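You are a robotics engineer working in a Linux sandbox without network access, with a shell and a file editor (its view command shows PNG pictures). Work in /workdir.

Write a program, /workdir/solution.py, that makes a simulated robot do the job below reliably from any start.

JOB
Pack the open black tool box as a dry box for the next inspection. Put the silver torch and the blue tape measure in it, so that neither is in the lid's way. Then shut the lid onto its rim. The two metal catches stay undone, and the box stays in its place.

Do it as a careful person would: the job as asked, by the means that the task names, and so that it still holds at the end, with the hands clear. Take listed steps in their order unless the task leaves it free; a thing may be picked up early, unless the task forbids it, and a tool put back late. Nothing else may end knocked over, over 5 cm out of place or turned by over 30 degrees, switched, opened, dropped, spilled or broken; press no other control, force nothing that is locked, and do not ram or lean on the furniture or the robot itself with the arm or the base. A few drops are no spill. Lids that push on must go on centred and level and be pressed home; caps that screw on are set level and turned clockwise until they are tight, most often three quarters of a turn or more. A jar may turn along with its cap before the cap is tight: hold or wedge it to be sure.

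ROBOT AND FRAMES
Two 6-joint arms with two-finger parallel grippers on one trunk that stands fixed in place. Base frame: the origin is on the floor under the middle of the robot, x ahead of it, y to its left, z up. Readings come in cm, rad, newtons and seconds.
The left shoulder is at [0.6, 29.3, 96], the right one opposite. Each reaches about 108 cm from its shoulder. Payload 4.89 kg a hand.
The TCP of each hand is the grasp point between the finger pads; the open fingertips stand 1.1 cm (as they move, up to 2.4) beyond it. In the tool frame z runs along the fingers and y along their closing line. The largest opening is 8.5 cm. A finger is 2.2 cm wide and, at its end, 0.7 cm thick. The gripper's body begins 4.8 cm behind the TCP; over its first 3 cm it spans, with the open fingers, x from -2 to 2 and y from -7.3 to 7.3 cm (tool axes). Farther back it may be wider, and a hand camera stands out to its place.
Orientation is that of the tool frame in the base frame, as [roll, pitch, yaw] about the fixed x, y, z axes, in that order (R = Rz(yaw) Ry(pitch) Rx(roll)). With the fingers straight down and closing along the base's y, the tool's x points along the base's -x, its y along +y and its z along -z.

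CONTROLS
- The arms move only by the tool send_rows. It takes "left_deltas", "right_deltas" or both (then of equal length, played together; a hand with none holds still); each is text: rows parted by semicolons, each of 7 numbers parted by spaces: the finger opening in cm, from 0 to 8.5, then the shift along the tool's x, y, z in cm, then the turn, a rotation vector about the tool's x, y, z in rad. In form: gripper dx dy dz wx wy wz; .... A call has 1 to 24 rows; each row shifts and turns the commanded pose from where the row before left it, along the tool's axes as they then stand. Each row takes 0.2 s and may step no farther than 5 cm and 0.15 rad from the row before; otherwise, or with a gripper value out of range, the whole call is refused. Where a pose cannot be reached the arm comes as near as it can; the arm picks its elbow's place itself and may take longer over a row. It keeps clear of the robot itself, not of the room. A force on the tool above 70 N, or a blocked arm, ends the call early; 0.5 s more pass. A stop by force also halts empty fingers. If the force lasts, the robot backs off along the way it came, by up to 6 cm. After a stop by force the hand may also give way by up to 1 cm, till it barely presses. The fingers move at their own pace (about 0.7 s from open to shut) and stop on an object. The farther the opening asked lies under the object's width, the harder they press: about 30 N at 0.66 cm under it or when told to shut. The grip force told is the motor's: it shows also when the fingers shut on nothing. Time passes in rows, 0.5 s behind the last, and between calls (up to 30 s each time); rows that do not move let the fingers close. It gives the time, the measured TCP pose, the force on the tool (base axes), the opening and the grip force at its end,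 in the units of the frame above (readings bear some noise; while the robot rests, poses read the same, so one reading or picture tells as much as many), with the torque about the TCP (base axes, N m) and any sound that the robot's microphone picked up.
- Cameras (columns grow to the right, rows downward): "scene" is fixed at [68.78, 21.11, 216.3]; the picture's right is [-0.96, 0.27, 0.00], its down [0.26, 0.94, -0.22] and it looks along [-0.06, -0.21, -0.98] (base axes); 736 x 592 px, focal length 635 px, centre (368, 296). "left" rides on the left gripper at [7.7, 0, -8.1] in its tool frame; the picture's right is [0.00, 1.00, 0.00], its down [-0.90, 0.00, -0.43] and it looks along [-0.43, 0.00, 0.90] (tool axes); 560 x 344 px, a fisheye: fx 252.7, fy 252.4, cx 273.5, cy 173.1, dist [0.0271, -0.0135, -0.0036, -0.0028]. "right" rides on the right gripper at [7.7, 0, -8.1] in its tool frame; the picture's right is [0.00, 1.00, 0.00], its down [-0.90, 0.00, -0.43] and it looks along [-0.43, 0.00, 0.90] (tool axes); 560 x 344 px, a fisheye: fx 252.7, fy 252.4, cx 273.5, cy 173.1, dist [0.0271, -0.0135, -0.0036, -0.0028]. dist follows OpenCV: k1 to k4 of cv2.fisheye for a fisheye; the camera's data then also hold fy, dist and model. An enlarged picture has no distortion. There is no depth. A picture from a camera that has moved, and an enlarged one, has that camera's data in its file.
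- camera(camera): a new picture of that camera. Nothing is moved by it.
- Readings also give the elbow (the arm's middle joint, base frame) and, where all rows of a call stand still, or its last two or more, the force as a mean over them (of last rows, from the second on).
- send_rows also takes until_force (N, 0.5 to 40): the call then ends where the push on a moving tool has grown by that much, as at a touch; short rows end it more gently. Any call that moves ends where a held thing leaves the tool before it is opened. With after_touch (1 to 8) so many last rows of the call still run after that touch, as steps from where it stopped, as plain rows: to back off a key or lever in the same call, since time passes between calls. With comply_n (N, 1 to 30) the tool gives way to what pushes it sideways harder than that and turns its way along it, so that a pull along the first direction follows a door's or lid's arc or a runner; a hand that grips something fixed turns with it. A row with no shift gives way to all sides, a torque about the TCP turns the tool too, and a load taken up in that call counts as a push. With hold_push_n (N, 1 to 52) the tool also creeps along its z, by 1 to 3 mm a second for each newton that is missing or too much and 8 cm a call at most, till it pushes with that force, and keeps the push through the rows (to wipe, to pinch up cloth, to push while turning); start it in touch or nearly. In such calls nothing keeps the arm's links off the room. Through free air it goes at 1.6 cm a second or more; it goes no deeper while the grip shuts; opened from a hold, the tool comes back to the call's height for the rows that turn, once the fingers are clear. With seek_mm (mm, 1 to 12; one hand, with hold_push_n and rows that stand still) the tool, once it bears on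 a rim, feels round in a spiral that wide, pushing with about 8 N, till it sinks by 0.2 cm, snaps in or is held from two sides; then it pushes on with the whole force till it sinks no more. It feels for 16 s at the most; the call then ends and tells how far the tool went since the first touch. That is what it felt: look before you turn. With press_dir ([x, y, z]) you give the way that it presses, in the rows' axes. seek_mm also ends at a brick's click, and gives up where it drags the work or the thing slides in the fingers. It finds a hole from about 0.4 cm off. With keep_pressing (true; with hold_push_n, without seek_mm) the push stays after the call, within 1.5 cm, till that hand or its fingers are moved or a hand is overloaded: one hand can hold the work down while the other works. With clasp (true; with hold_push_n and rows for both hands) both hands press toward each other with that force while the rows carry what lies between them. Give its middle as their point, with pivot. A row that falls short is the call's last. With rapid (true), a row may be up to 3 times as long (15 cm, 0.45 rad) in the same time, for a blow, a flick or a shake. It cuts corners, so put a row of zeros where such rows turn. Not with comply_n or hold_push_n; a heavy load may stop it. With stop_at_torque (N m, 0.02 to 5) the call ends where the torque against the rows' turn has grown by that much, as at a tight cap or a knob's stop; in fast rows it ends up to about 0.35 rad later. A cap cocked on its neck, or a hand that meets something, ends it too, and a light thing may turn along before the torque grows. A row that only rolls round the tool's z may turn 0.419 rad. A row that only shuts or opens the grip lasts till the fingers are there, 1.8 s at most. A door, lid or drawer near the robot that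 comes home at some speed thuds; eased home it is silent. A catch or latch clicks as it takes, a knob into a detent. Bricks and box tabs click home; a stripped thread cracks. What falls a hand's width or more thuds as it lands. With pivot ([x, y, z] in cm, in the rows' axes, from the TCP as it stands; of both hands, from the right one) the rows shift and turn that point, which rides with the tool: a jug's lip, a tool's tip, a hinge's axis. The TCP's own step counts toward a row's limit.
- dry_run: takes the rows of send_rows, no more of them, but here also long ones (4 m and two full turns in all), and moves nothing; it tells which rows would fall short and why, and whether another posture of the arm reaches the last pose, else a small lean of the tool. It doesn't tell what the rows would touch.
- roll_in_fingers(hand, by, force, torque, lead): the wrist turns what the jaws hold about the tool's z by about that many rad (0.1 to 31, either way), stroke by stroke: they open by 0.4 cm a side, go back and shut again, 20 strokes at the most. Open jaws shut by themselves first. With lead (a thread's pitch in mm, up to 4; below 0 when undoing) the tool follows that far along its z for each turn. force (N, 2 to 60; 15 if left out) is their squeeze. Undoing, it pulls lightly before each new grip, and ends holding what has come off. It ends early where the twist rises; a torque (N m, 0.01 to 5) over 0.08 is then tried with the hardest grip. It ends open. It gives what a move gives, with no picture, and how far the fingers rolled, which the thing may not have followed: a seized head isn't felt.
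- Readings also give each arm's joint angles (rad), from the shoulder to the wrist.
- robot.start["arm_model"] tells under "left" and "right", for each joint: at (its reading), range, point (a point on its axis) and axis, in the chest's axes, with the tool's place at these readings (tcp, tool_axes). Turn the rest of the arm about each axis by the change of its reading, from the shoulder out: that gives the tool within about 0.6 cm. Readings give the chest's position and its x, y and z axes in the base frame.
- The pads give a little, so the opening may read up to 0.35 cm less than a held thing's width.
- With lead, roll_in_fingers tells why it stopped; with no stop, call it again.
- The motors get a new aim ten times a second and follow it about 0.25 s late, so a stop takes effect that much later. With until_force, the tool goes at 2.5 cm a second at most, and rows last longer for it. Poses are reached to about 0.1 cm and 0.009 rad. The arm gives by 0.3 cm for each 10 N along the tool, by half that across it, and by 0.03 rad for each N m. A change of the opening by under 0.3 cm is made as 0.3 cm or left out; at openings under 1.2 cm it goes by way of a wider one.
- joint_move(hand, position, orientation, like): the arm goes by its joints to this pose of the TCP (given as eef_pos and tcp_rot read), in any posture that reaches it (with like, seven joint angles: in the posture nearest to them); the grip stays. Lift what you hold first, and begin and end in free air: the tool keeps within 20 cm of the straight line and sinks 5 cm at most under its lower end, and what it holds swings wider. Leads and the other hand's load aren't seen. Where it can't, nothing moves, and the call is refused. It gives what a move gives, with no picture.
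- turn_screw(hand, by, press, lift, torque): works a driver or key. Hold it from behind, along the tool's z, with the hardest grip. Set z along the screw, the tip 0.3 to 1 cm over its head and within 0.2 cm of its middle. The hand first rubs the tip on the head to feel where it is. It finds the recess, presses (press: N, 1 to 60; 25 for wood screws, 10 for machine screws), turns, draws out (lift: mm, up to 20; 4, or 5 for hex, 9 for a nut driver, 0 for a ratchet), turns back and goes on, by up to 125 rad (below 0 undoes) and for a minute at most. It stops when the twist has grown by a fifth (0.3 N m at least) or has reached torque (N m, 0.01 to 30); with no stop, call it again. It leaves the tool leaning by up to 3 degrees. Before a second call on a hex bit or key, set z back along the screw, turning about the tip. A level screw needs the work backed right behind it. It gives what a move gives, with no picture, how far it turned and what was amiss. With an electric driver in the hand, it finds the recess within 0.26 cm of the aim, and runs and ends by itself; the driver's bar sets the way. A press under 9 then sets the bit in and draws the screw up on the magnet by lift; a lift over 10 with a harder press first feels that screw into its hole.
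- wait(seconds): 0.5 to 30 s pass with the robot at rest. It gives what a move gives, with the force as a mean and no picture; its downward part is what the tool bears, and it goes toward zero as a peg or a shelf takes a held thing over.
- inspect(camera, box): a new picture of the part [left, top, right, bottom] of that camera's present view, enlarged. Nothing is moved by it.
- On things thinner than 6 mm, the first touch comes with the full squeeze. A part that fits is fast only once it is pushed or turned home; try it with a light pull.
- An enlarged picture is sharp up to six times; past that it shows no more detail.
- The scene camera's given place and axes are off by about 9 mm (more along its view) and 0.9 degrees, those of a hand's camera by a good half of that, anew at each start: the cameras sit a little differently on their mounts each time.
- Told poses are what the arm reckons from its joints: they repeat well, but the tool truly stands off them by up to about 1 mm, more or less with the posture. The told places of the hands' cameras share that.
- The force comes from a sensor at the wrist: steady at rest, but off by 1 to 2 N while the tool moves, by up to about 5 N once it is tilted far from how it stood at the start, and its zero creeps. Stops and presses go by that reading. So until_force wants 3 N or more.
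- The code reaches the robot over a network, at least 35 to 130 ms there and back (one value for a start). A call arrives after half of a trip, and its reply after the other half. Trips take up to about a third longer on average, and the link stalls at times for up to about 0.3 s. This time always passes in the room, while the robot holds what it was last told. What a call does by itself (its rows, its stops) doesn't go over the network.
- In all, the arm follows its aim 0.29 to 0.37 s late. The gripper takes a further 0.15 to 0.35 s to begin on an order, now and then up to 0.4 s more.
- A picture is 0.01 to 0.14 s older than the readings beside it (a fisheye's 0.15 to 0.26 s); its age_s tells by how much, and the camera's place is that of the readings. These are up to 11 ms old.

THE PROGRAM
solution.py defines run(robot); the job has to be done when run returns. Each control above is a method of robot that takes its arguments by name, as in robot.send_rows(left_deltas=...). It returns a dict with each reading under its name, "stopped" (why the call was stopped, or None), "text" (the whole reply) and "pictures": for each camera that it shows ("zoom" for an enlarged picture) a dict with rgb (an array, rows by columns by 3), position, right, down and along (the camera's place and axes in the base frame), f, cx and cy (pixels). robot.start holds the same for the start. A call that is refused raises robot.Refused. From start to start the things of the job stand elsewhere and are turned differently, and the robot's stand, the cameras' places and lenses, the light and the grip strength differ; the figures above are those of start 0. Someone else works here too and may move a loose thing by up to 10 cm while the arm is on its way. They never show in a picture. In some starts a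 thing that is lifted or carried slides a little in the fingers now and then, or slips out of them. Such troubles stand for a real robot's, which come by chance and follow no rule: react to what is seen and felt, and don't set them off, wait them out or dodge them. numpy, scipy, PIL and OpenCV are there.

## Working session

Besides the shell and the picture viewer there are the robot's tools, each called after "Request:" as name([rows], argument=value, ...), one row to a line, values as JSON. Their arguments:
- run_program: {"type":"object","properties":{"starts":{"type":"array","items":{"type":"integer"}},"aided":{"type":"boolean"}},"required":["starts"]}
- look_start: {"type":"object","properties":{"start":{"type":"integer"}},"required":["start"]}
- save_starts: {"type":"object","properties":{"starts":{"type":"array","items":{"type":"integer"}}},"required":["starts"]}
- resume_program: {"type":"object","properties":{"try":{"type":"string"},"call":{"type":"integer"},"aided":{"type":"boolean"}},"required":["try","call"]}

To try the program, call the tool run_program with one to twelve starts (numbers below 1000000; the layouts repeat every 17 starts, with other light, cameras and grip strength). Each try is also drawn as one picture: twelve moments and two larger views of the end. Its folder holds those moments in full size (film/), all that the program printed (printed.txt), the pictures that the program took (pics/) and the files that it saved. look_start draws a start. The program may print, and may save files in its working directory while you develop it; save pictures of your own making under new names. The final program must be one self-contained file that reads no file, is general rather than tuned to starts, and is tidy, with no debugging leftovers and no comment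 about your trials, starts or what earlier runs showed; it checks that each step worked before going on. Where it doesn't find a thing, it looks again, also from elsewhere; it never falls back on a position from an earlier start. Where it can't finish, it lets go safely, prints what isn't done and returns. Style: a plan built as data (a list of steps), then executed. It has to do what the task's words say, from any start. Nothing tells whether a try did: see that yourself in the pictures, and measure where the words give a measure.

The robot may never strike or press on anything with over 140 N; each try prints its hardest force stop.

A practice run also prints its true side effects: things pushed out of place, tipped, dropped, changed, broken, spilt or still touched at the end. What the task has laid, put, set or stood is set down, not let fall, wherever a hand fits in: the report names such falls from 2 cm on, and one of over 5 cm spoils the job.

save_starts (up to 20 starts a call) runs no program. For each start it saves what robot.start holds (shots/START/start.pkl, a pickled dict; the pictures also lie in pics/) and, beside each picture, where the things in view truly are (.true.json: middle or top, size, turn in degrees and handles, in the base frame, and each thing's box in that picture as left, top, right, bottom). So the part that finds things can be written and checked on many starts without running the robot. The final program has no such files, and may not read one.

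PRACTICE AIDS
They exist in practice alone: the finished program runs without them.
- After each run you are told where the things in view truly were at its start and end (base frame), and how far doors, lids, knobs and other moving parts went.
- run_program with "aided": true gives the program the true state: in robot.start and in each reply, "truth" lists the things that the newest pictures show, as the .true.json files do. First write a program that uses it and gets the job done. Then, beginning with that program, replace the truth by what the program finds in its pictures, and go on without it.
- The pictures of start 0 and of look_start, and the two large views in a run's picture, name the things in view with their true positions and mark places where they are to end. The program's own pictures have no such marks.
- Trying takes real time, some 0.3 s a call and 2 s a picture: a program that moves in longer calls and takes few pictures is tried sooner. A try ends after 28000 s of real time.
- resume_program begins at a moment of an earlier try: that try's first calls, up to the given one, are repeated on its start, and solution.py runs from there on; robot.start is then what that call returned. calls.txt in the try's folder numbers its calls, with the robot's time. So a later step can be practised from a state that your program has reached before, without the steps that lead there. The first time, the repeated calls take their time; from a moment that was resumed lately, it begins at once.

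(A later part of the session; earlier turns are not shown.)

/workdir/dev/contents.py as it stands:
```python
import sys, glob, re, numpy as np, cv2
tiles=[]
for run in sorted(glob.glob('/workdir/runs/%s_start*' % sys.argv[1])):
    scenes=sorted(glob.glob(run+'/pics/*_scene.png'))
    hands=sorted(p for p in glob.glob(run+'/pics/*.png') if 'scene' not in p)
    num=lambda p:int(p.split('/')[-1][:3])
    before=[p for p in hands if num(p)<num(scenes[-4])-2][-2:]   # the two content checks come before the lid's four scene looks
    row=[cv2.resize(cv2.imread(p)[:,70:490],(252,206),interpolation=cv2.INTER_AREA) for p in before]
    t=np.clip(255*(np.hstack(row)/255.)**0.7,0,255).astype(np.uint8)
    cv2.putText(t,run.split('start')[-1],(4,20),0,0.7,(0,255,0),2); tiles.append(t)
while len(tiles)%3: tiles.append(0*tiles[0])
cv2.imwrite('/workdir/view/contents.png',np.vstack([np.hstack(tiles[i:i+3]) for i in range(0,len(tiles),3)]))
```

View /workdir/view/a.png

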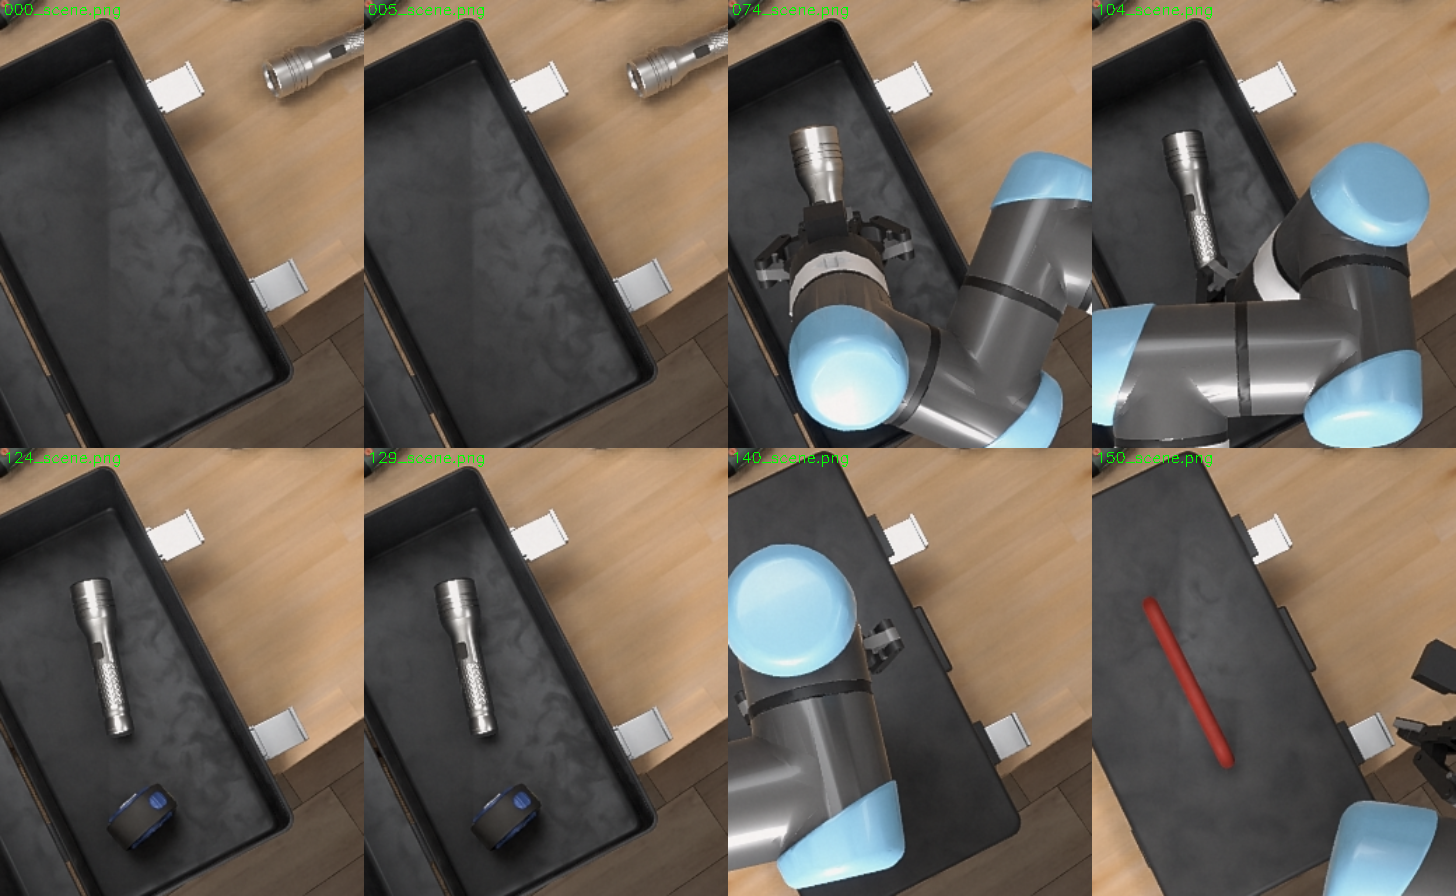

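Request:
run_program(starts=[534,535,536,537,538,539,540,541,542,543,544,545])

```text
start 534: the program ran to its end; ended at 358 s after 148 calls; force stops 0; side effects: none; picture: runs/048_start534/film.png
truly, at the start (base frame, cm): torch middle [62.7, -29.6, 95.2], turned 161.0 degrees; tool box middle [75.0, 10.3, 99.1], turned 96.0 degrees; tape measure middle [76.8, 43.7, 96.3], turned 13.0 degrees; tool box lid middle [57.1, 8.3, 114.8], turned to 105.0 degrees (shut 0.0, open 105.0)
truly, at the end (base frame, cm): tool box middle [74.7, 10.3, 99.1], turned 96.0 degrees; tool box lid middle [74.6, 10.3, 109.8], turned to -0.0 degrees (shut 0.0, open 105.0)
truly, parts that move: tool box lid turns from 0 (shut) to 105 (open) degrees: 105 at the start, -0 to 105 on the way, -0 at the end; right tool box catch turns from 0 (shut) to 90 (open) degrees: 90 at the start, 90 to 90 on the way, 90 at the end; left tool box catch turns from 0 (shut) to 90 (open) degrees: 90 at the start, 90 to 90 on the way, 90 at the end; kitchen scale tare button slides from 0 (shut) to 2 (open) mm: -0 at the start, -0 to -0 on the way, -0 at the end; recorder power button slides from 0 (shut) to 2 (open) mm: -0 at the start, -0 to -0 on the way, -0 at the end; long carton flap turns from 0 (shut) to 150 (open) degrees: 104.9 at the start, 104.9 to 104.9 on the way, 104.9 at the end; meter power button slides from 0 (shut) to 2 (open) mm: -0 at the start, -0 to -0 on the way, -0 at the end; camera power button slides from 0 (shut) to 2 (open) mm: -0 at the start, -0 to -0 on the way, -0 at the end
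Done: find and measure the open box.
Done: find the torch and the tape measure.
The tape measure has slipped out of the fingers.
Done: put the first of the two into the box.
Done: put the second into the box.
Done: see that both lie inside, under the rim.
Done: shut the lid onto its rim.
Done: take the hands clear.

start 535: the program ran to its end; ended at 326 s after 129 calls; force stops 0; side effects: none; picture: runs/048_start535/film.png
truly, at the start (base frame, cm): torch middle [62.5, -55.8, 95.2], turned -34.0 degrees; tool box middle [68.6, -0.8, 99.1], turned -41.0 degrees; tape measure middle [57.4, 32.1, 96.3], turned -133.0 degrees; tool box lid middle [80.2, 12.8, 114.8], turned to 105.0 degrees (shut 0.0, open 105.0); left tool box catch middle [51.5, -3.5, 101.4], turned to 90.0 degrees (shut 0.0, open 90.0)
truly, at the end (base frame, cm): torch middle [73.5, -4.2, 95.6], turned -11.0 degrees; tool box middle [68.6, -0.8, 99.1], turned -41.0 degrees; tape measure middle [58.7, 5.8, 96.7], turned -175.0 degrees; tool box lid middle [68.6, -0.7, 109.8], turned to -0.0 degrees (shut 0.0, open 105.0)
truly, parts that move: tool box lid turns from 0 (shut) to 105 (open) degrees: 105 at the start, -0 to 105 on the way, -0 at the end; left tool box catch turns from 0 (shut) to 90 (open) degrees: 90 at the start, 90 to 90 on the way, 90 at the end; right tool box catch turns from 0 (shut) to 90 (open) degrees: 90 at the start, 90 to 90 on the way, 90 at the end; kitchen scale tare button slides from 0 (shut) to 2 (open) mm: -0 at the start, -0 to -0 on the way, -0 at the end; recorder power button slides from 0 (shut) to 2 (open) mm: -0 at the start, -0 to -0 on the way, -0 at the end; camera box dust flap turns from 0 (shut) to 140 (open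) degrees: 88.8 at the start, 88.8 to 88.8 on the way, 88.8 at the end; camera box inner flap turns from 0 (shut) to 150 (open) degrees: 93 at the start, 93 to 93 on the way, 93 at the end; camera box end flap turns from 0 (shut) to 160 (open) degrees: 90 at the start, 90 to 90 on the way, 90 at the end
Done: find and measure the open box.
Done: find the torch and the tape measure.
Done: put the first of the two into the box.
Done: put the second into the box.
Done: see that both lie inside, under the rim.
Done: shut the lid onto its rim.
Done: take the hands clear.

start 536: the program ran to its end; ended at 365 s after 145 calls; force stops 0; side effects: none; picture: runs/048_start536/film.png
truly, at the start (base frame, cm): torch middle [59.9, -29.0, 95.2], turned 19.0 degrees; tool box middle [68.4, -7.6, 99.1], turned 177.0 degrees; tape measure middle [76.8, 16.7, 96.3], turned -58.0 degrees; tool box lid middle [67.4, -25.6, 114.8], turned to 105.0 degrees (shut 0.0, open 105.0); right tool box catch middle [58.0, 6.1, 101.4], turned to 90.0 degrees (shut 0.0, open 90.0)
truly, at the end (base frame, cm): torch middle [73.6, -8.4, 95.6], turned -5.0 degrees; tool box middle [68.3, -7.7, 99.1], turned 177.0 degrees; tape measure middle [59.3, -9.6, 96.7], turned -63.0 degrees; tool box lid middle [68.3, -7.8, 109.8], turned to -0.0 degrees (shut 0.0, open 105.0)
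truly, parts that move: tool box lid turns from 0 (shut) to 105 (open) degrees: 105 at the start, -0 to 105 on the way, -0 at the end; right tool box catch turns from 0 (shut) to 90 (open) degrees: 90 at the start, 90 to 90 on the way, 90 at the end; left tool box catch turns from 0 (shut) to 90 (open) degrees: 90 at the start, 90 to 90 on the way, 90 at the end; kitchen scale tare button slides from 0 (shut) to 2 (open) mm: -0 at the start, -0 to -0 on the way, -0 at the end; long carton flap turns from 0 (shut) to 150 (open) degrees: 104.9 at the start, 104.9 to 104.9 on the way, 104.9 at the end; recorder power button slides from 0 (shut) to 2 (open) mm: -0 at the start, -0 to -0 on the way, -0 at the end; camera box inner flap turns from 0 (shut) to 150 (open) degrees: 93 at the start, 93 to 93 on the way, 93 at the end; camera box dust flap turns from 0 (shut) to 140 (open) degrees: 88.8 at the start, 88.8 to 88.8 on the way, 88.8 at the end
Done: find and measure the open box.
Done: find the torch and the tape measure.
Done: put the first of the two into the box.
Done: put the second into the box.
Done: see that both lie inside, under the rim.
Done: shut the lid onto its rim.
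Done: take the hands clear.

start 537: the program ran to its end; ended at 260 s after 117 calls; force stops 0; side effects: none; picture: runs/048_start537/film.png
truly, at the start (base frame, cm): torch middle [66.8, -40.9, 95.2], turned 105.0 degrees; tool box middle [61.2, 10.3, 99.1], turned 87.0 degrees; tape measure middle [66.2, 39.1, 96.3], turned -152.0 degrees; tool box lid middle [43.3, 11.1, 114.8], turned to 105.0 degrees (shut 0.0, open 105.0)
truly, at the end (base frame, cm): tool box middle [60.7, 10.3, 99.1], turned 87.0 degrees; tool box lid middle [60.7, 10.3, 109.8], turned to -0.0 degrees (shut 0.0, open 105.0)
truly, parts that move: tool box lid turns from 0 (shut) to 105 (open) degrees: 105 at the start, -0 to 105 on the way, -0 at the end; left tool box catch turns from 0 (shut) to 90 (open) degrees: 90 at the start, 90 to 90 on the way, 90 at the end; right tool box catch turns from 0 (shut) to 90 (open) degrees: 90 at the start, 90 to 90 on the way, 90 at the end; kitchen scale tare button slides from 0 (shut) to 2 (open) mm: -0 at the start, -0 to -0 on the way, -0 at the end; camera box dust flap turns from 0 (shut) to 140 (open) degrees: 88.8 at the start, 88.8 to 88.8 on the way, 88.8 at the end; recorder power button slides from 0 (shut) to 2 (open) mm: -0 at the start, -0 to -0 on the way, -0 at the end; record button slides from 0 (shut) to 2 (open) mm: -0 at the start, -0 to -0 on the way, -0 at the end; stop button slides from 0 (shut) to 2 (open) mm: -0 at the start, -0 to -0 on the way, -0 at the end
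Done: find and measure the open box.
Done: find the torch and the tape measure.
Done: put the first of the two into the box.
Done: put the second into the box.
Done: see that both lie inside, under the rim.
Done: shut the lid onto its rim.
Done: take the hands clear.

start 538: the program ran to its end; ended at 351 s after 150 calls; force stops 0; side effects: none; picture: runs/048_start538/film.png
truly, at the start (base frame, cm): torch middle [63.5, -40.5, 95.2], turned 78.0 degrees; tool box middle [62.9, -3.0, 99.1], turned -121.0 degrees; tape measure middle [64.9, 24.9, 96.3], turned -94.0 degrees; tool box lid middle [78.3, -12.2, 114.8], turned to 105.0 degrees (shut 0.0, open 105.0); right tool box catch middle [45.9, -6.0, 101.4], turned to 90.0 degrees (shut 0.0, open 90.0)
truly, at the end (base frame, cm): tool box middle [62.9, -3.0, 99.1], turned -121.0 degrees; tool box lid middle [62.9, -3.1, 109.8], turned to -0.0 degrees (shut 0.0, open 105.0)
truly, parts that move: tool box lid turns from 0 (shut) to 105 (open) degrees: 105 at the start, -0 to 105 on the way, -0 at the end; right tool box catch turns from 0 (shut) to 90 (open) degrees: 90 at the start, 90 to 90 on the way, 90 at the end; left tool box catch turns from 0 (shut) to 90 (open) degrees: 90 at the start, 90 to 90 on the way, 90 at the end; kitchen scale tare button slides from 0 (shut) to 2 (open) mm: -0 at the start, -0 to -0 on the way, -0 at the end; camera box inner flap turns from 0 (shut) to 150 (open) degrees: 93 at the start, 93 to 93 on the way, 93 at the end; camera box dust flap turns from 0 (shut) to 140 (open) degrees: 88.8 at the start, 88.8 to 88.8 on the way, 88.8 at the end; camera box end flap turns from 0 (shut) to 160 (open) degrees: 90 at the start, 90 to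 90 on the way, 90 at the end; long carton flap turns from 0 (shut) to 150 (open) degrees: 104.9 at the start, 104.9 to 104.9 on the way, 104.9 at the end
Done: find and measure the open box.
Done: find the torch and the tape measure.
The tape measure has slipped out of the fingers.
Done: put the first of the two into the box.
Done: put the second into the box.
Done: see that both lie inside, under the rim.
Done: shut the lid onto its rim.
Done: take the hands clear.

start 539: the program ran to its end; ended at 320 s after 140 calls; force stops 0; side effects: none; picture: runs/048_start539/film.png
truly, at the start (base frame, cm): torch middle [64.3, -44.8, 95.2], turned 1.0 degrees; tool box middle [59.7, 7.3, 99.1], turned -86.0 degrees; tape measure middle [63.0, 37.2, 96.3], turned 118.0 degrees; tool box lid middle [77.6, 8.4, 114.8], turned to 105.0 degrees (shut 0.0, open 105.0); right tool box catch middle [47.4, -4.8, 101.4], turned to 90.0 degrees (shut 0.0, open 90.0); left tool box catch middle [45.9, 17.6, 101.4], turned to 90.0 degrees (shut 0.0, open 90.0)
truly, at the end (base frame, cm): tool box middle [59.7, 7.3, 99.1], turned -86.0 degrees; tool box lid middle [59.8, 7.3, 109.8], turned to -0.0 degrees (shut 0.0, open 105.0)
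truly, parts that move: tool box lid turns from 0 (shut) to 105 (open) degrees: 105 at the start, -0 to 105 on the way, -0 at the end; right tool box catch turns from 0 (shut) to 90 (open) degrees: 90 at the start, 90 to 90 on the way, 90 at the end; left tool box catch turns from 0 (shut) to 90 (open) degrees: 90 at the start, 90 to 90 on the way, 90 at the end; kitchen scale tare button slides from 0 (shut) to 2 (open) mm: -0 at the start, -0 to -0 on the way, -0 at the end; camera box dust flap turns from 0 (shut) to 140 (open) degrees: 88.8 at the start, 88.8 to 88.8 on the way, 88.8 at the end; camera box inner flap turns from 0 (shut) to 150 (open) degrees: 93 at the start, 93 to 93 on the way, 93 at the end; camera box end flap turns from 0 (shut) to 160 (open) degrees: 90 at the start, 90 to 90 on the way, 90 at the end; recorder power button slides from 0 (shut) to 2 (open) mm: -0 at the start, -0 to -0 on the way, -0 at the end
Done: find and measure the open box.
Done: find the torch and the tape measure.
Done: put the first of the two into the box.
Done: put the second into the box.
Done: see that both lie inside, under the rim.
Done: shut the lid onto its rim.
Done: take the hands clear.

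start 540: the program ran to its end; ended at 292 s after 121 calls; force stops 0; side effects: none; picture: runs/048_start540/film.png
truly, at the start (base frame, cm): torch middle [63.7, -46.5, 95.2], turned 7.0 degrees; tool box middle [69.7, -1.3, 99.1], turned -96.0 degrees; tape measure middle [65.9, 26.7, 96.3], turned -69.0 degrees; tool box lid middle [87.6, -3.2, 114.8], turned to 105.0 degrees (shut 0.0, open 105.0); right tool box catch middle [55.5, -11.0, 101.4], turned to 90.0 degrees (shut 0.0, open 90.0); left tool box catch middle [57.9, 11.3, 101.4], turned to 90.0 degrees (shut 0.0, open 90.0)
truly, at the end (base frame, cm): torch middle [69.6, -7.0, 95.6], turned 53.0 degrees; tool box middle [69.7, -1.3, 99.1], turned -96.0 degrees; tape measure middle [71.4, 7.4, 96.7], turned -51.0 degrees; tool box lid middle [69.8, -1.3, 109.8], turned to -0.0 degrees (shut 0.0, open 105.0)
truly, parts that move: tool box lid turns from 0 (shut) to 105 (open) degrees: 105 at the start, -0 to 105 on the way, -0 at the end; right tool box catch turns from 0 (shut) to 90 (open) degrees: 90 at the start, 90 to 90 on the way, 90 at the end; left tool box catch turns from 0 (shut) to 90 (open) degrees: 90 at the start, 90 to 90 on the way, 90 at the end; kitchen scale tare button slides from 0 (shut) to 2 (open) mm: -0 at the start, -0 to -0 on the way, -0 at the end; recorder power button slides from 0 (shut) to 2 (open) mm: -0 at the start, -0 to -0 on the way, -0 at the end; record button slides from 0 (shut) to 2 (open) mm: -0 at the start, -0 to -0 on the way, -0 at the end; camera box inner flap turns from 0 (shut) to 150 (open) degrees: 93 at the start, 93 to 93 on the way, 93 at the end; camera box dust flap turns from 0 (shut) to 140 (open) degrees: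 88.8 at the start, 88.8 to 88.8 on the way, 88.8 at the end
Done: find and measure the open box.
Done: find the torch and the tape measure.
Done: put the first of the two into the box.
Done: put the second into the box.
Done: see that both lie inside, under the rim.
Done: shut the lid onto its rim.
Done: take the hands clear.

start 541: the program ran to its end; ended at 303 s after 121 calls; force stops 0; side effects: none; picture: runs/048_start541/film.png
truly, at the start (base frame, cm): torch middle [59.3, -40.4, 95.2], turned 178.0 degrees; tool box middle [70.3, 1.2, 99.1], turned -75.0 degrees; tape measure middle [53.6, 36.0, 96.3], turned -59.0 degrees; tool box lid middle [87.7, 5.8, 114.8], turned to 105.0 degrees (shut 0.0, open 105.0); left tool box catch middle [54.8, 8.6, 101.4], turned to 90.0 degrees (shut 0.0, open 90.0); right tool box catch middle [60.5, -13.0, 101.4], turned to 90.0 degrees (shut 0.0, open 90.0)
truly, at the end (base frame, cm): tool box middle [70.3, 1.2, 99.1], turned -75.0 degrees; tool box lid middle [70.4, 1.2, 109.8], turned to -0.0 degrees (shut 0.0, open 105.0)
truly, parts that move: tool box lid turns from 0 (shut) to 105 (open) degrees: 105 at the start, -0 to 105 on the way, -0 at the end; left tool box catch turns from 0 (shut) to 90 (open) degrees: 90 at the start, 90 to 90 on the way, 90 at the end; right tool box catch turns from 0 (shut) to 90 (open) degrees: 90 at the start, 90 to 90 on the way, 90 at the end; kitchen scale tare button slides from 0 (shut) to 2 (open) mm: -0 at the start, -0 to -0 on the way, -0 at the end; recorder power button slides from 0 (shut) to 2 (open) mm: -0 at the start, -0 to -0 on the way, -0 at the end; record button slides from 0 (shut) to 2 (open) mm: -0 at the start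, -0 to -0 on the way, -0 at the end; camera box inner flap turns from 0 (shut) to 150 (open) degrees: 93 at the start, 93 to 93 on the way, 93 at the end; camera box dust flap turns from 0 (shut) to 140 (open) degrees: 88.8 at the start, 88.8 to 88.8 on the way, 88.8 at the end
Done: find and measure the open box.
Done: find the torch and the tape measure.
Done: put the first of the two into the box.
Done: put the second into the box.
Done: see that both lie inside, under the rim.
Done: shut the lid onto its rim.
Done: take the hands clear.

start 542: the program ran to its end; ended at 282 s after 118 calls; force stops 0; side effects: none; picture: runs/048_start542/film.png
truly, at the start (base frame, cm): torch middle [72.1, -25.3, 95.2], turned -171.0 degrees; tool box middle [75.3, 1.9, 99.1], turned -94.0 degrees; tape measure middle [59.2, 41.4, 96.3], turned 50.0 degrees; tool box lid middle [93.2, 0.8, 114.8], turned to 105.0 degrees (shut 0.0, open 105.0); right tool box catch middle [61.6, -8.5, 101.4], turned to 90.0 degrees (shut 0.0, open 90.0)
truly, at the end (base frame, cm): tool box middle [75.3, 1.9, 99.1], turned -94.0 degrees; tool box lid middle [75.4, 1.9, 109.8], turned to -0.0 degrees (shut 0.0, open 105.0)
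truly, parts that move: tool box lid turns from 0 (shut) to 105 (open) degrees: 105 at the start, -0 to 105 on the way, -0 at the end; right tool box catch turns from 0 (shut) to 90 (open) degrees: 90 at the start, 90 to 90 on the way, 90 at the end; left tool box catch turns from 0 (shut) to 90 (open) degrees: 90 at the start, 90 to 90 on the way, 90 at the end; kitchen scale tare button slides from 0 (shut) to 2 (open) mm: -0 at the start, -0 to -0 on the way, -0 at the end; zip case lid turns from 0 (shut) to 178 (open) degrees: 167.3 at the start, 167.3 to 167.3 on the way, 167.3 at the end; case zip slides from 104 (shut) to 0 (open) mm: 0 at the start, 0 to 0 on the way, 0 at the end; long carton flap turns from 0 (shut) to 150 (open) degrees: 104.9 at the start, 104.9 to 104.9 on the way, 104.9 at the end; meter power button slides from 0 (shut) to 2 (open) mm: -0 at the start, -0 to -0 on the way, -0 at the end
Done: find and measure the open box.
Done: find the torch and the tape measure.
Done: put the first of the two into the box.
Done: put the second into the box.
Done: see that both lie inside, under the rim.
Done: shut the lid onto its rim.
Done: take the hands clear.

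start 543: the program ran to its end; ended at 373 s after 149 calls; force stops 0; side effects: none; picture: runs/048_start543/film.png
truly, at the start (base frame, cm): torch middle [72.7, -29.2, 95.2], turned 81.0 degrees; tool box middle [67.8, 2.9, 99.1], turned -7.0 degrees; tape measure middle [74.0, 29.6, 96.3], turned 139.0 degrees; tool box lid middle [70.0, 20.7, 114.8], turned to 105.0 degrees (shut 0.0, open 105.0); left tool box catch middle [55.0, -8.7, 101.4], turned to 90.0 degrees (shut 0.0, open 90.0)
truly, at the end (base frame, cm): tool box middle [67.8, 3.0, 99.1], turned -7.0 degrees; tool box lid middle [67.8, 3.0, 109.8], turned to -0.0 degrees (shut 0.0, open 105.0)
truly, parts that move: tool box lid turns from 0 (shut) to 105 (open) degrees: 105 at the start, -0 to 105 on the way, -0 at the end; left tool box catch turns from 0 (shut) to 90 (open) degrees: 90 at the start, 90 to 90 on the way, 90 at the end; right tool box catch turns from 0 (shut) to 90 (open) degrees: 90 at the start, 90 to 90 on the way, 90 at the end; kitchen scale tare button slides from 0 (shut) to 2 (open) mm: -0 at the start, -0 to -0 on the way, -0 at the end; camera box dust flap turns from 0 (shut) to 140 (open) degrees: 88.8 at the start, 88.8 to 88.8 on the way, 88.8 at the end; recorder power button slides from 0 (shut) to 2 (open) mm: -0 at the start, -0 to -0 on the way, -0 at the end; camera box inner flap turns from 0 (shut) to 150 (open) degrees: 93 at the start, 93 to 93 on the way, 93 at the end; camera box end flap turns from 0 (shut) to 160 (open) degrees: 90 at the start, 90 to 90 on the way, 90 at the end
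Done: find and measure the open box.
Done: find the torch and the tape measure.
Done: put the first of the two into the box.
Done: put the second into the box.
Done: see that both lie inside, under the rim.
Done: shut the lid onto its rim.
Done: take the hands clear.

start 544: the program ran to its end; ended at 346 s after 143 calls; force stops 0; side effects: none; picture: runs/048_start544/film.png
truly, at the start (base frame, cm): torch middle [71.0, -37.2, 95.2], turned 143.0 degrees; tool box middle [72.6, -3.0, 99.1], turned -88.0 degrees; tape measure middle [61.6, 36.6, 96.3], turned -46.0 degrees; tool box lid middle [90.6, -2.4, 114.8], turned to 105.0 degrees (shut 0.0, open 105.0); left tool box catch middle [59.2, 7.7, 101.4], turned to 90.0 degrees (shut 0.0, open 90.0)
truly, at the end (base frame, cm): torch middle [73.7, -9.5, 95.2], turned 125.0 degrees; tool box middle [72.6, -3.0, 99.1], turned -88.0 degrees; tape measure middle [74.2, 6.1, 96.7], turned -43.0 degrees; tool box lid middle [72.7, -3.0, 109.8], turned to -0.0 degrees (shut 0.0, open 105.0)
truly, parts that move: tool box lid turns from 0 (shut) to 105 (open) degrees: 105 at the start, -0 to 105 on the way, -0 at the end; left tool box catch turns from 0 (shut) to 90 (open) degrees: 90 at the start, 90 to 90 on the way, 90 at the end; right tool box catch turns from 0 (shut) to 90 (open) degrees: 90 at the start, 90 to 90 on the way, 90 at the end; kitchen scale tare button slides from 0 (shut) to 2 (open) mm: -0 at the start, -0 to -0 on the way, -0 at the end; camera box inner flap turns from 0 (shut) to 150 (open) degrees: 93 at the start, 93 to 93 on the way, 93 at the end; camera box dust flap turns from 0 (shut) to 140 (open) degrees: 88.8 at the start, 88.8 to 88.8 on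 the way, 88.8 at the end; recorder power button slides from 0 (shut) to 2 (open) mm: -0 at the start, -0 to -0 on the way, -0 at the end; camera box end flap turns from 0 (shut) to 160 (open) degrees: 90 at the start, 90 to 90 on the way, 90 at the end
Done: find and measure the open box.
Done: find the torch and the tape measure.
Done: put the first of the two into the box.
The torch has slipped out of the fingers.
Done: put the second into the box.
Done: see that both lie inside, under the rim.
Done: shut the lid onto its rim.
Done: take the hands clear.

start 545: the program ran to its end; ended at 302 s after 121 calls; force stops 0; side effects: none; picture: runs/048_start545/film.png
truly, at the start (base frame, cm): torch middle [64.4, -51.8, 95.2], turned 121.0 degrees; tool box middle [67.5, -8.1, 99.1], turned -14.0 degrees; tape measure middle [72.2, 28.1, 96.3], turned 34.0 degrees; tool box lid middle [71.8, 9.4, 114.8], turned to 105.0 degrees (shut 0.0, open 105.0); left tool box catch middle [53.5, -18.2, 101.4], turned to 90.0 degrees (shut 0.0, open 90.0)
truly, at the end (base frame, cm): tool box middle [67.5, -8.1, 99.1], turned -14.0 degrees; tape measure middle [56.4, -2.7, 96.7], turned -89.0 degrees; tool box lid middle [67.5, -8.0, 109.8], turned to -0.0 degrees (shut 0.0, open 105.0)
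truly, parts that move: tool box lid turns from 0 (shut) to 105 (open) degrees: 105 at the start, -0 to 105 on the way, -0 at the end; left tool box catch turns from 0 (shut) to 90 (open) degrees: 90 at the start, 90 to 90 on the way, 90 at the end; right tool box catch turns from 0 (shut) to 90 (open) degrees: 90 at the start, 90 to 90 on the way, 90 at the end; kitchen scale tare button slides from 0 (shut) to 2 (open) mm: -0 at the start, -0 to -0 on the way, -0 at the end; camera box dust flap turns from 0 (shut) to 140 (open) degrees: 88.8 at the start, 88.8 to 88.8 on the way, 88.8 at the end; recorder power button slides from 0 (shut) to 2 (open) mm: -0 at the start, -0 to -0 on the way, -0 at the end; camera box inner flap turns from 0 (shut) to 150 (open) degrees: 93 at the start, 93 to 93 on the way, 93 at the end; camera box end flap turns from 0 (shut) to 160 (open) degrees: 90 at the start, 90 to 90 on the way, 90 at the end
Done: find and measure the open box.
Done: find the torch and the tape measure.
Done: put the first of the two into the box.
Done: put the second into the box.
Done: see that both lie inside, under the rim.
Done: shut the lid onto its rim.
Done: take the hands clear.
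```

```bash
cd /workdir && python dev/contents.py 048; md5sum solution.py dev/final_v6.py; grep -c slipped runs/04[78]_start*/printed.txt | grep -v ':0'; grep -n "#" solution.py | grep -v -- "-----" | cut -c1-170; sed -n 1,26p solution.py; python -m pyflakes solution.py 2>&1 | head
```

```text
f01140587d7ce1e7e2bc775d5ec5d1f9  solution.py
f01140587d7ce1e7e2bc775d5ec5d1f9  dev/final_v6.py
runs/047_start524/printed.txt:1
runs/047_start530/printed.txt:2
runs/047_start532/printed.txt:1
runs/048_start534/printed.txt:1
runs/048_start538/printed.txt:1
runs/048_start544/printed.txt:1
119:# Box frame: origin under its middle, x along the hinge, y towards the hinge, z up.
120:# Lid frame: origin on the hinge, axes as those of the box while the lid is shut.
185:    frame: np.ndarray      # in the thing's frame: its origin goes between the pads, which close along its y
186:    width: float           # across the jaws
187:    slide: float           # how far the thing may slide down in them and still be held
188:    pitches: tuple         # leans of the hand about y, either way, in degrees
189:    rolls: tuple = ()      # the same about x
191:    round: bool = False    # the thing keeps its pose when it is gripped with a roll
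201:    balls: np.ndarray      # x, y, z and radius of the balls that fill it
202:    parts: list            # convex parts as (corners, whether the part has the thing's colour)
204:    sure: float            # the score from which a match in the pictures is this thing
226:             for x, dislike in ((-2, 0), (-4, 0.5), (-6.2, 1.5), (6.4, 1.5))]     # all of them off the switch
324:        self.limits[2, 0] = 0.3               # the elbow never quite straight
325:        self.limits[4] = 0.3, 2.52            # the wrist neither singular nor folded onto itself
390:CRUISE = 13.5     # above the bench: clear of the box's rim and of the things lying about
407:        self.bumps = []     # tool poses on the way to which a hand met something unseen
484:    SWAY = np.array([70.0, 70, 50, 30, 25, 8])     # about how far each joint moves the arm, in cm a radian
560:TIP_CLEARANCE = 0.15     # between the fingertips and the ground under a thing
562:DETOUR = 1.5     # cost of setting a thing down on the way to the box
591:        shallow = max(1.5 - tip + back, 0)     # a thing between the very tips is lost as soon as it slides
605:    held: np.ndarray      # the thing's pose in the tool frame
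628:    load: np.ndarray      # balls in the tool frame that fill the thing, also after it has sagged
629:    lift: np.ndarray      # tool poses from the pick-up into free air
630:    route: np.ndarray     # postures from there to the set-down's way, or None
689:            cost[np.abs((seen.pose @ tools)[:, 2, 1]) > 0.05, 2] = np.inf     # rolled jaws cannot come straight down
950:                "vivid": np.float32(ramp(glow / (share + 1e-6), 0.68, 0.82))[patches],     # royal blue, unlike navy
1001:BENCH_GUESS = 93.0     # a bench of working height; the outline fit measures it
1116:IN_BOX_GAIN = 1.5     # nothing else in the box could be taken for one of the things
1395:GAZE = unit([-0.2, 0, 1])     # in the tool frame: the middle of what its camera sees beside the fingers
1452:SEARCH_ROUNDS = ([], [(62, -35), (62, 35)], [(70, -55), (70, -15), (70, 15), (70, 55)])     # where the hands go to look
1453:BOX_FITS = 0.5     # share of the box's outline that has to be found in the pictures
1454:TOUCH = 8          # newtons at which a hand has met something
1455:BEARING = 11       # newtons at which a held thing bears on the ground
1472:        self.survey = []     # the views from which the box was measured
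1473:        self.laid = set()    # the things that a hand has set down in the box
1479:    # ---- the box
1517:    # ---- finding the things
1560:    # ---- packing
1655:                drop = pick     # back to where it was taken
1689:    # ---- the lid
1774:        except Exception as trouble:     # whatever the cause, the hands have to end empty and clear
"""Pack the torch and the tape measure into the tool box and ease its lid shut.

Lengths are in cm and angles in rad. A pose is a 4x4 matrix in the robot's base frame.
"""

import copy
import itertools
from dataclasses import dataclass, replace

import cv2
import numpy as np
from scipy import ndimage
from scipy.sparse import csr_matrix
from scipy.sparse.csgraph import dijkstra
from scipy.spatial.distance import cdist
from scipy.spatial.transform import Rotation

SIDES = ("left", "right")
FULL_OPENING = 8.5


class Trouble(Exception):
    """A step cannot be finished."""


# ---------------------------------------------------------------- geometry
python3.13: No module named pyflakes
```

View /workdir/view/contents.png

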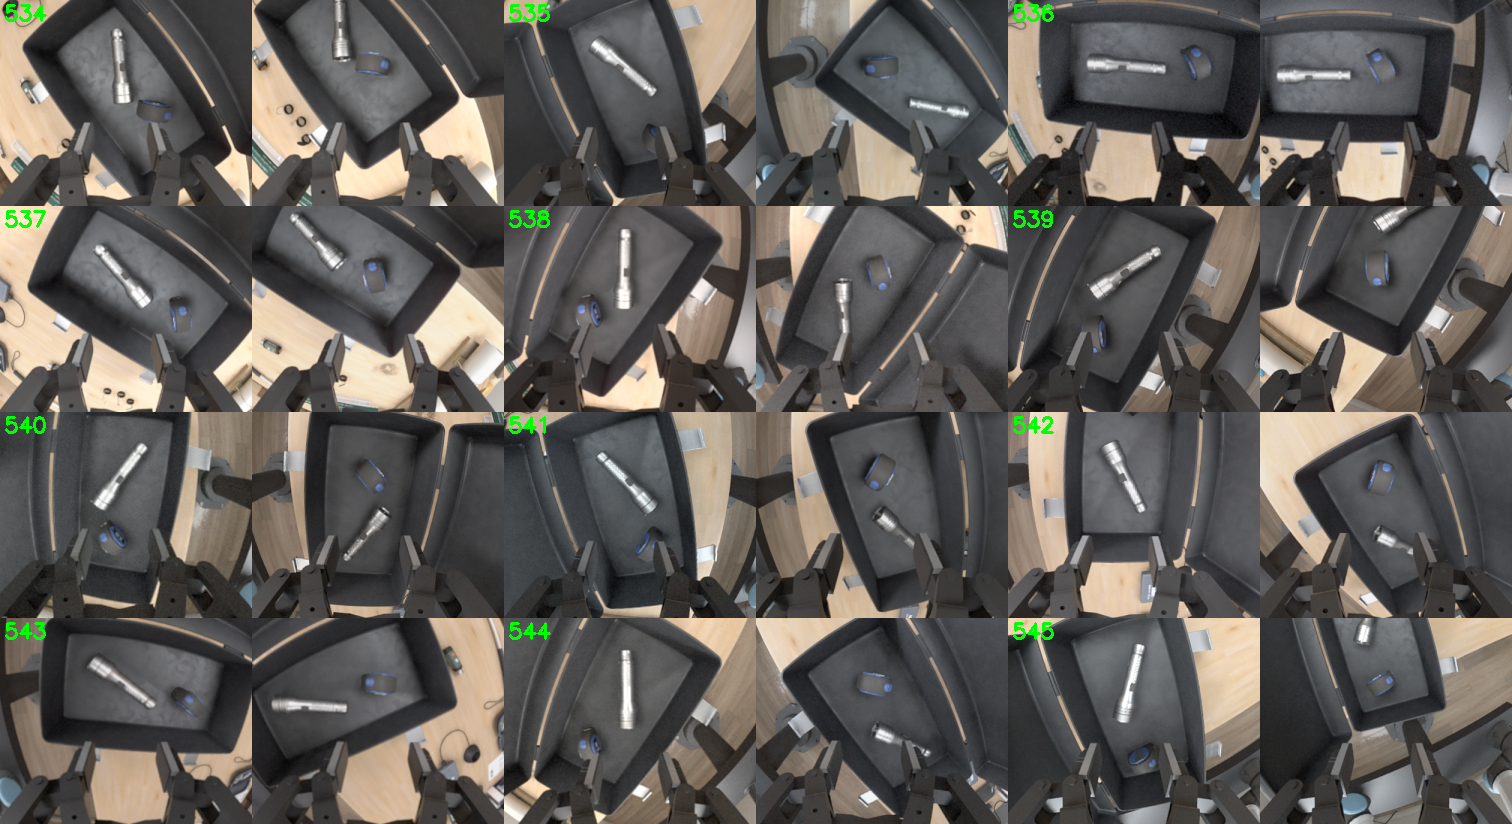

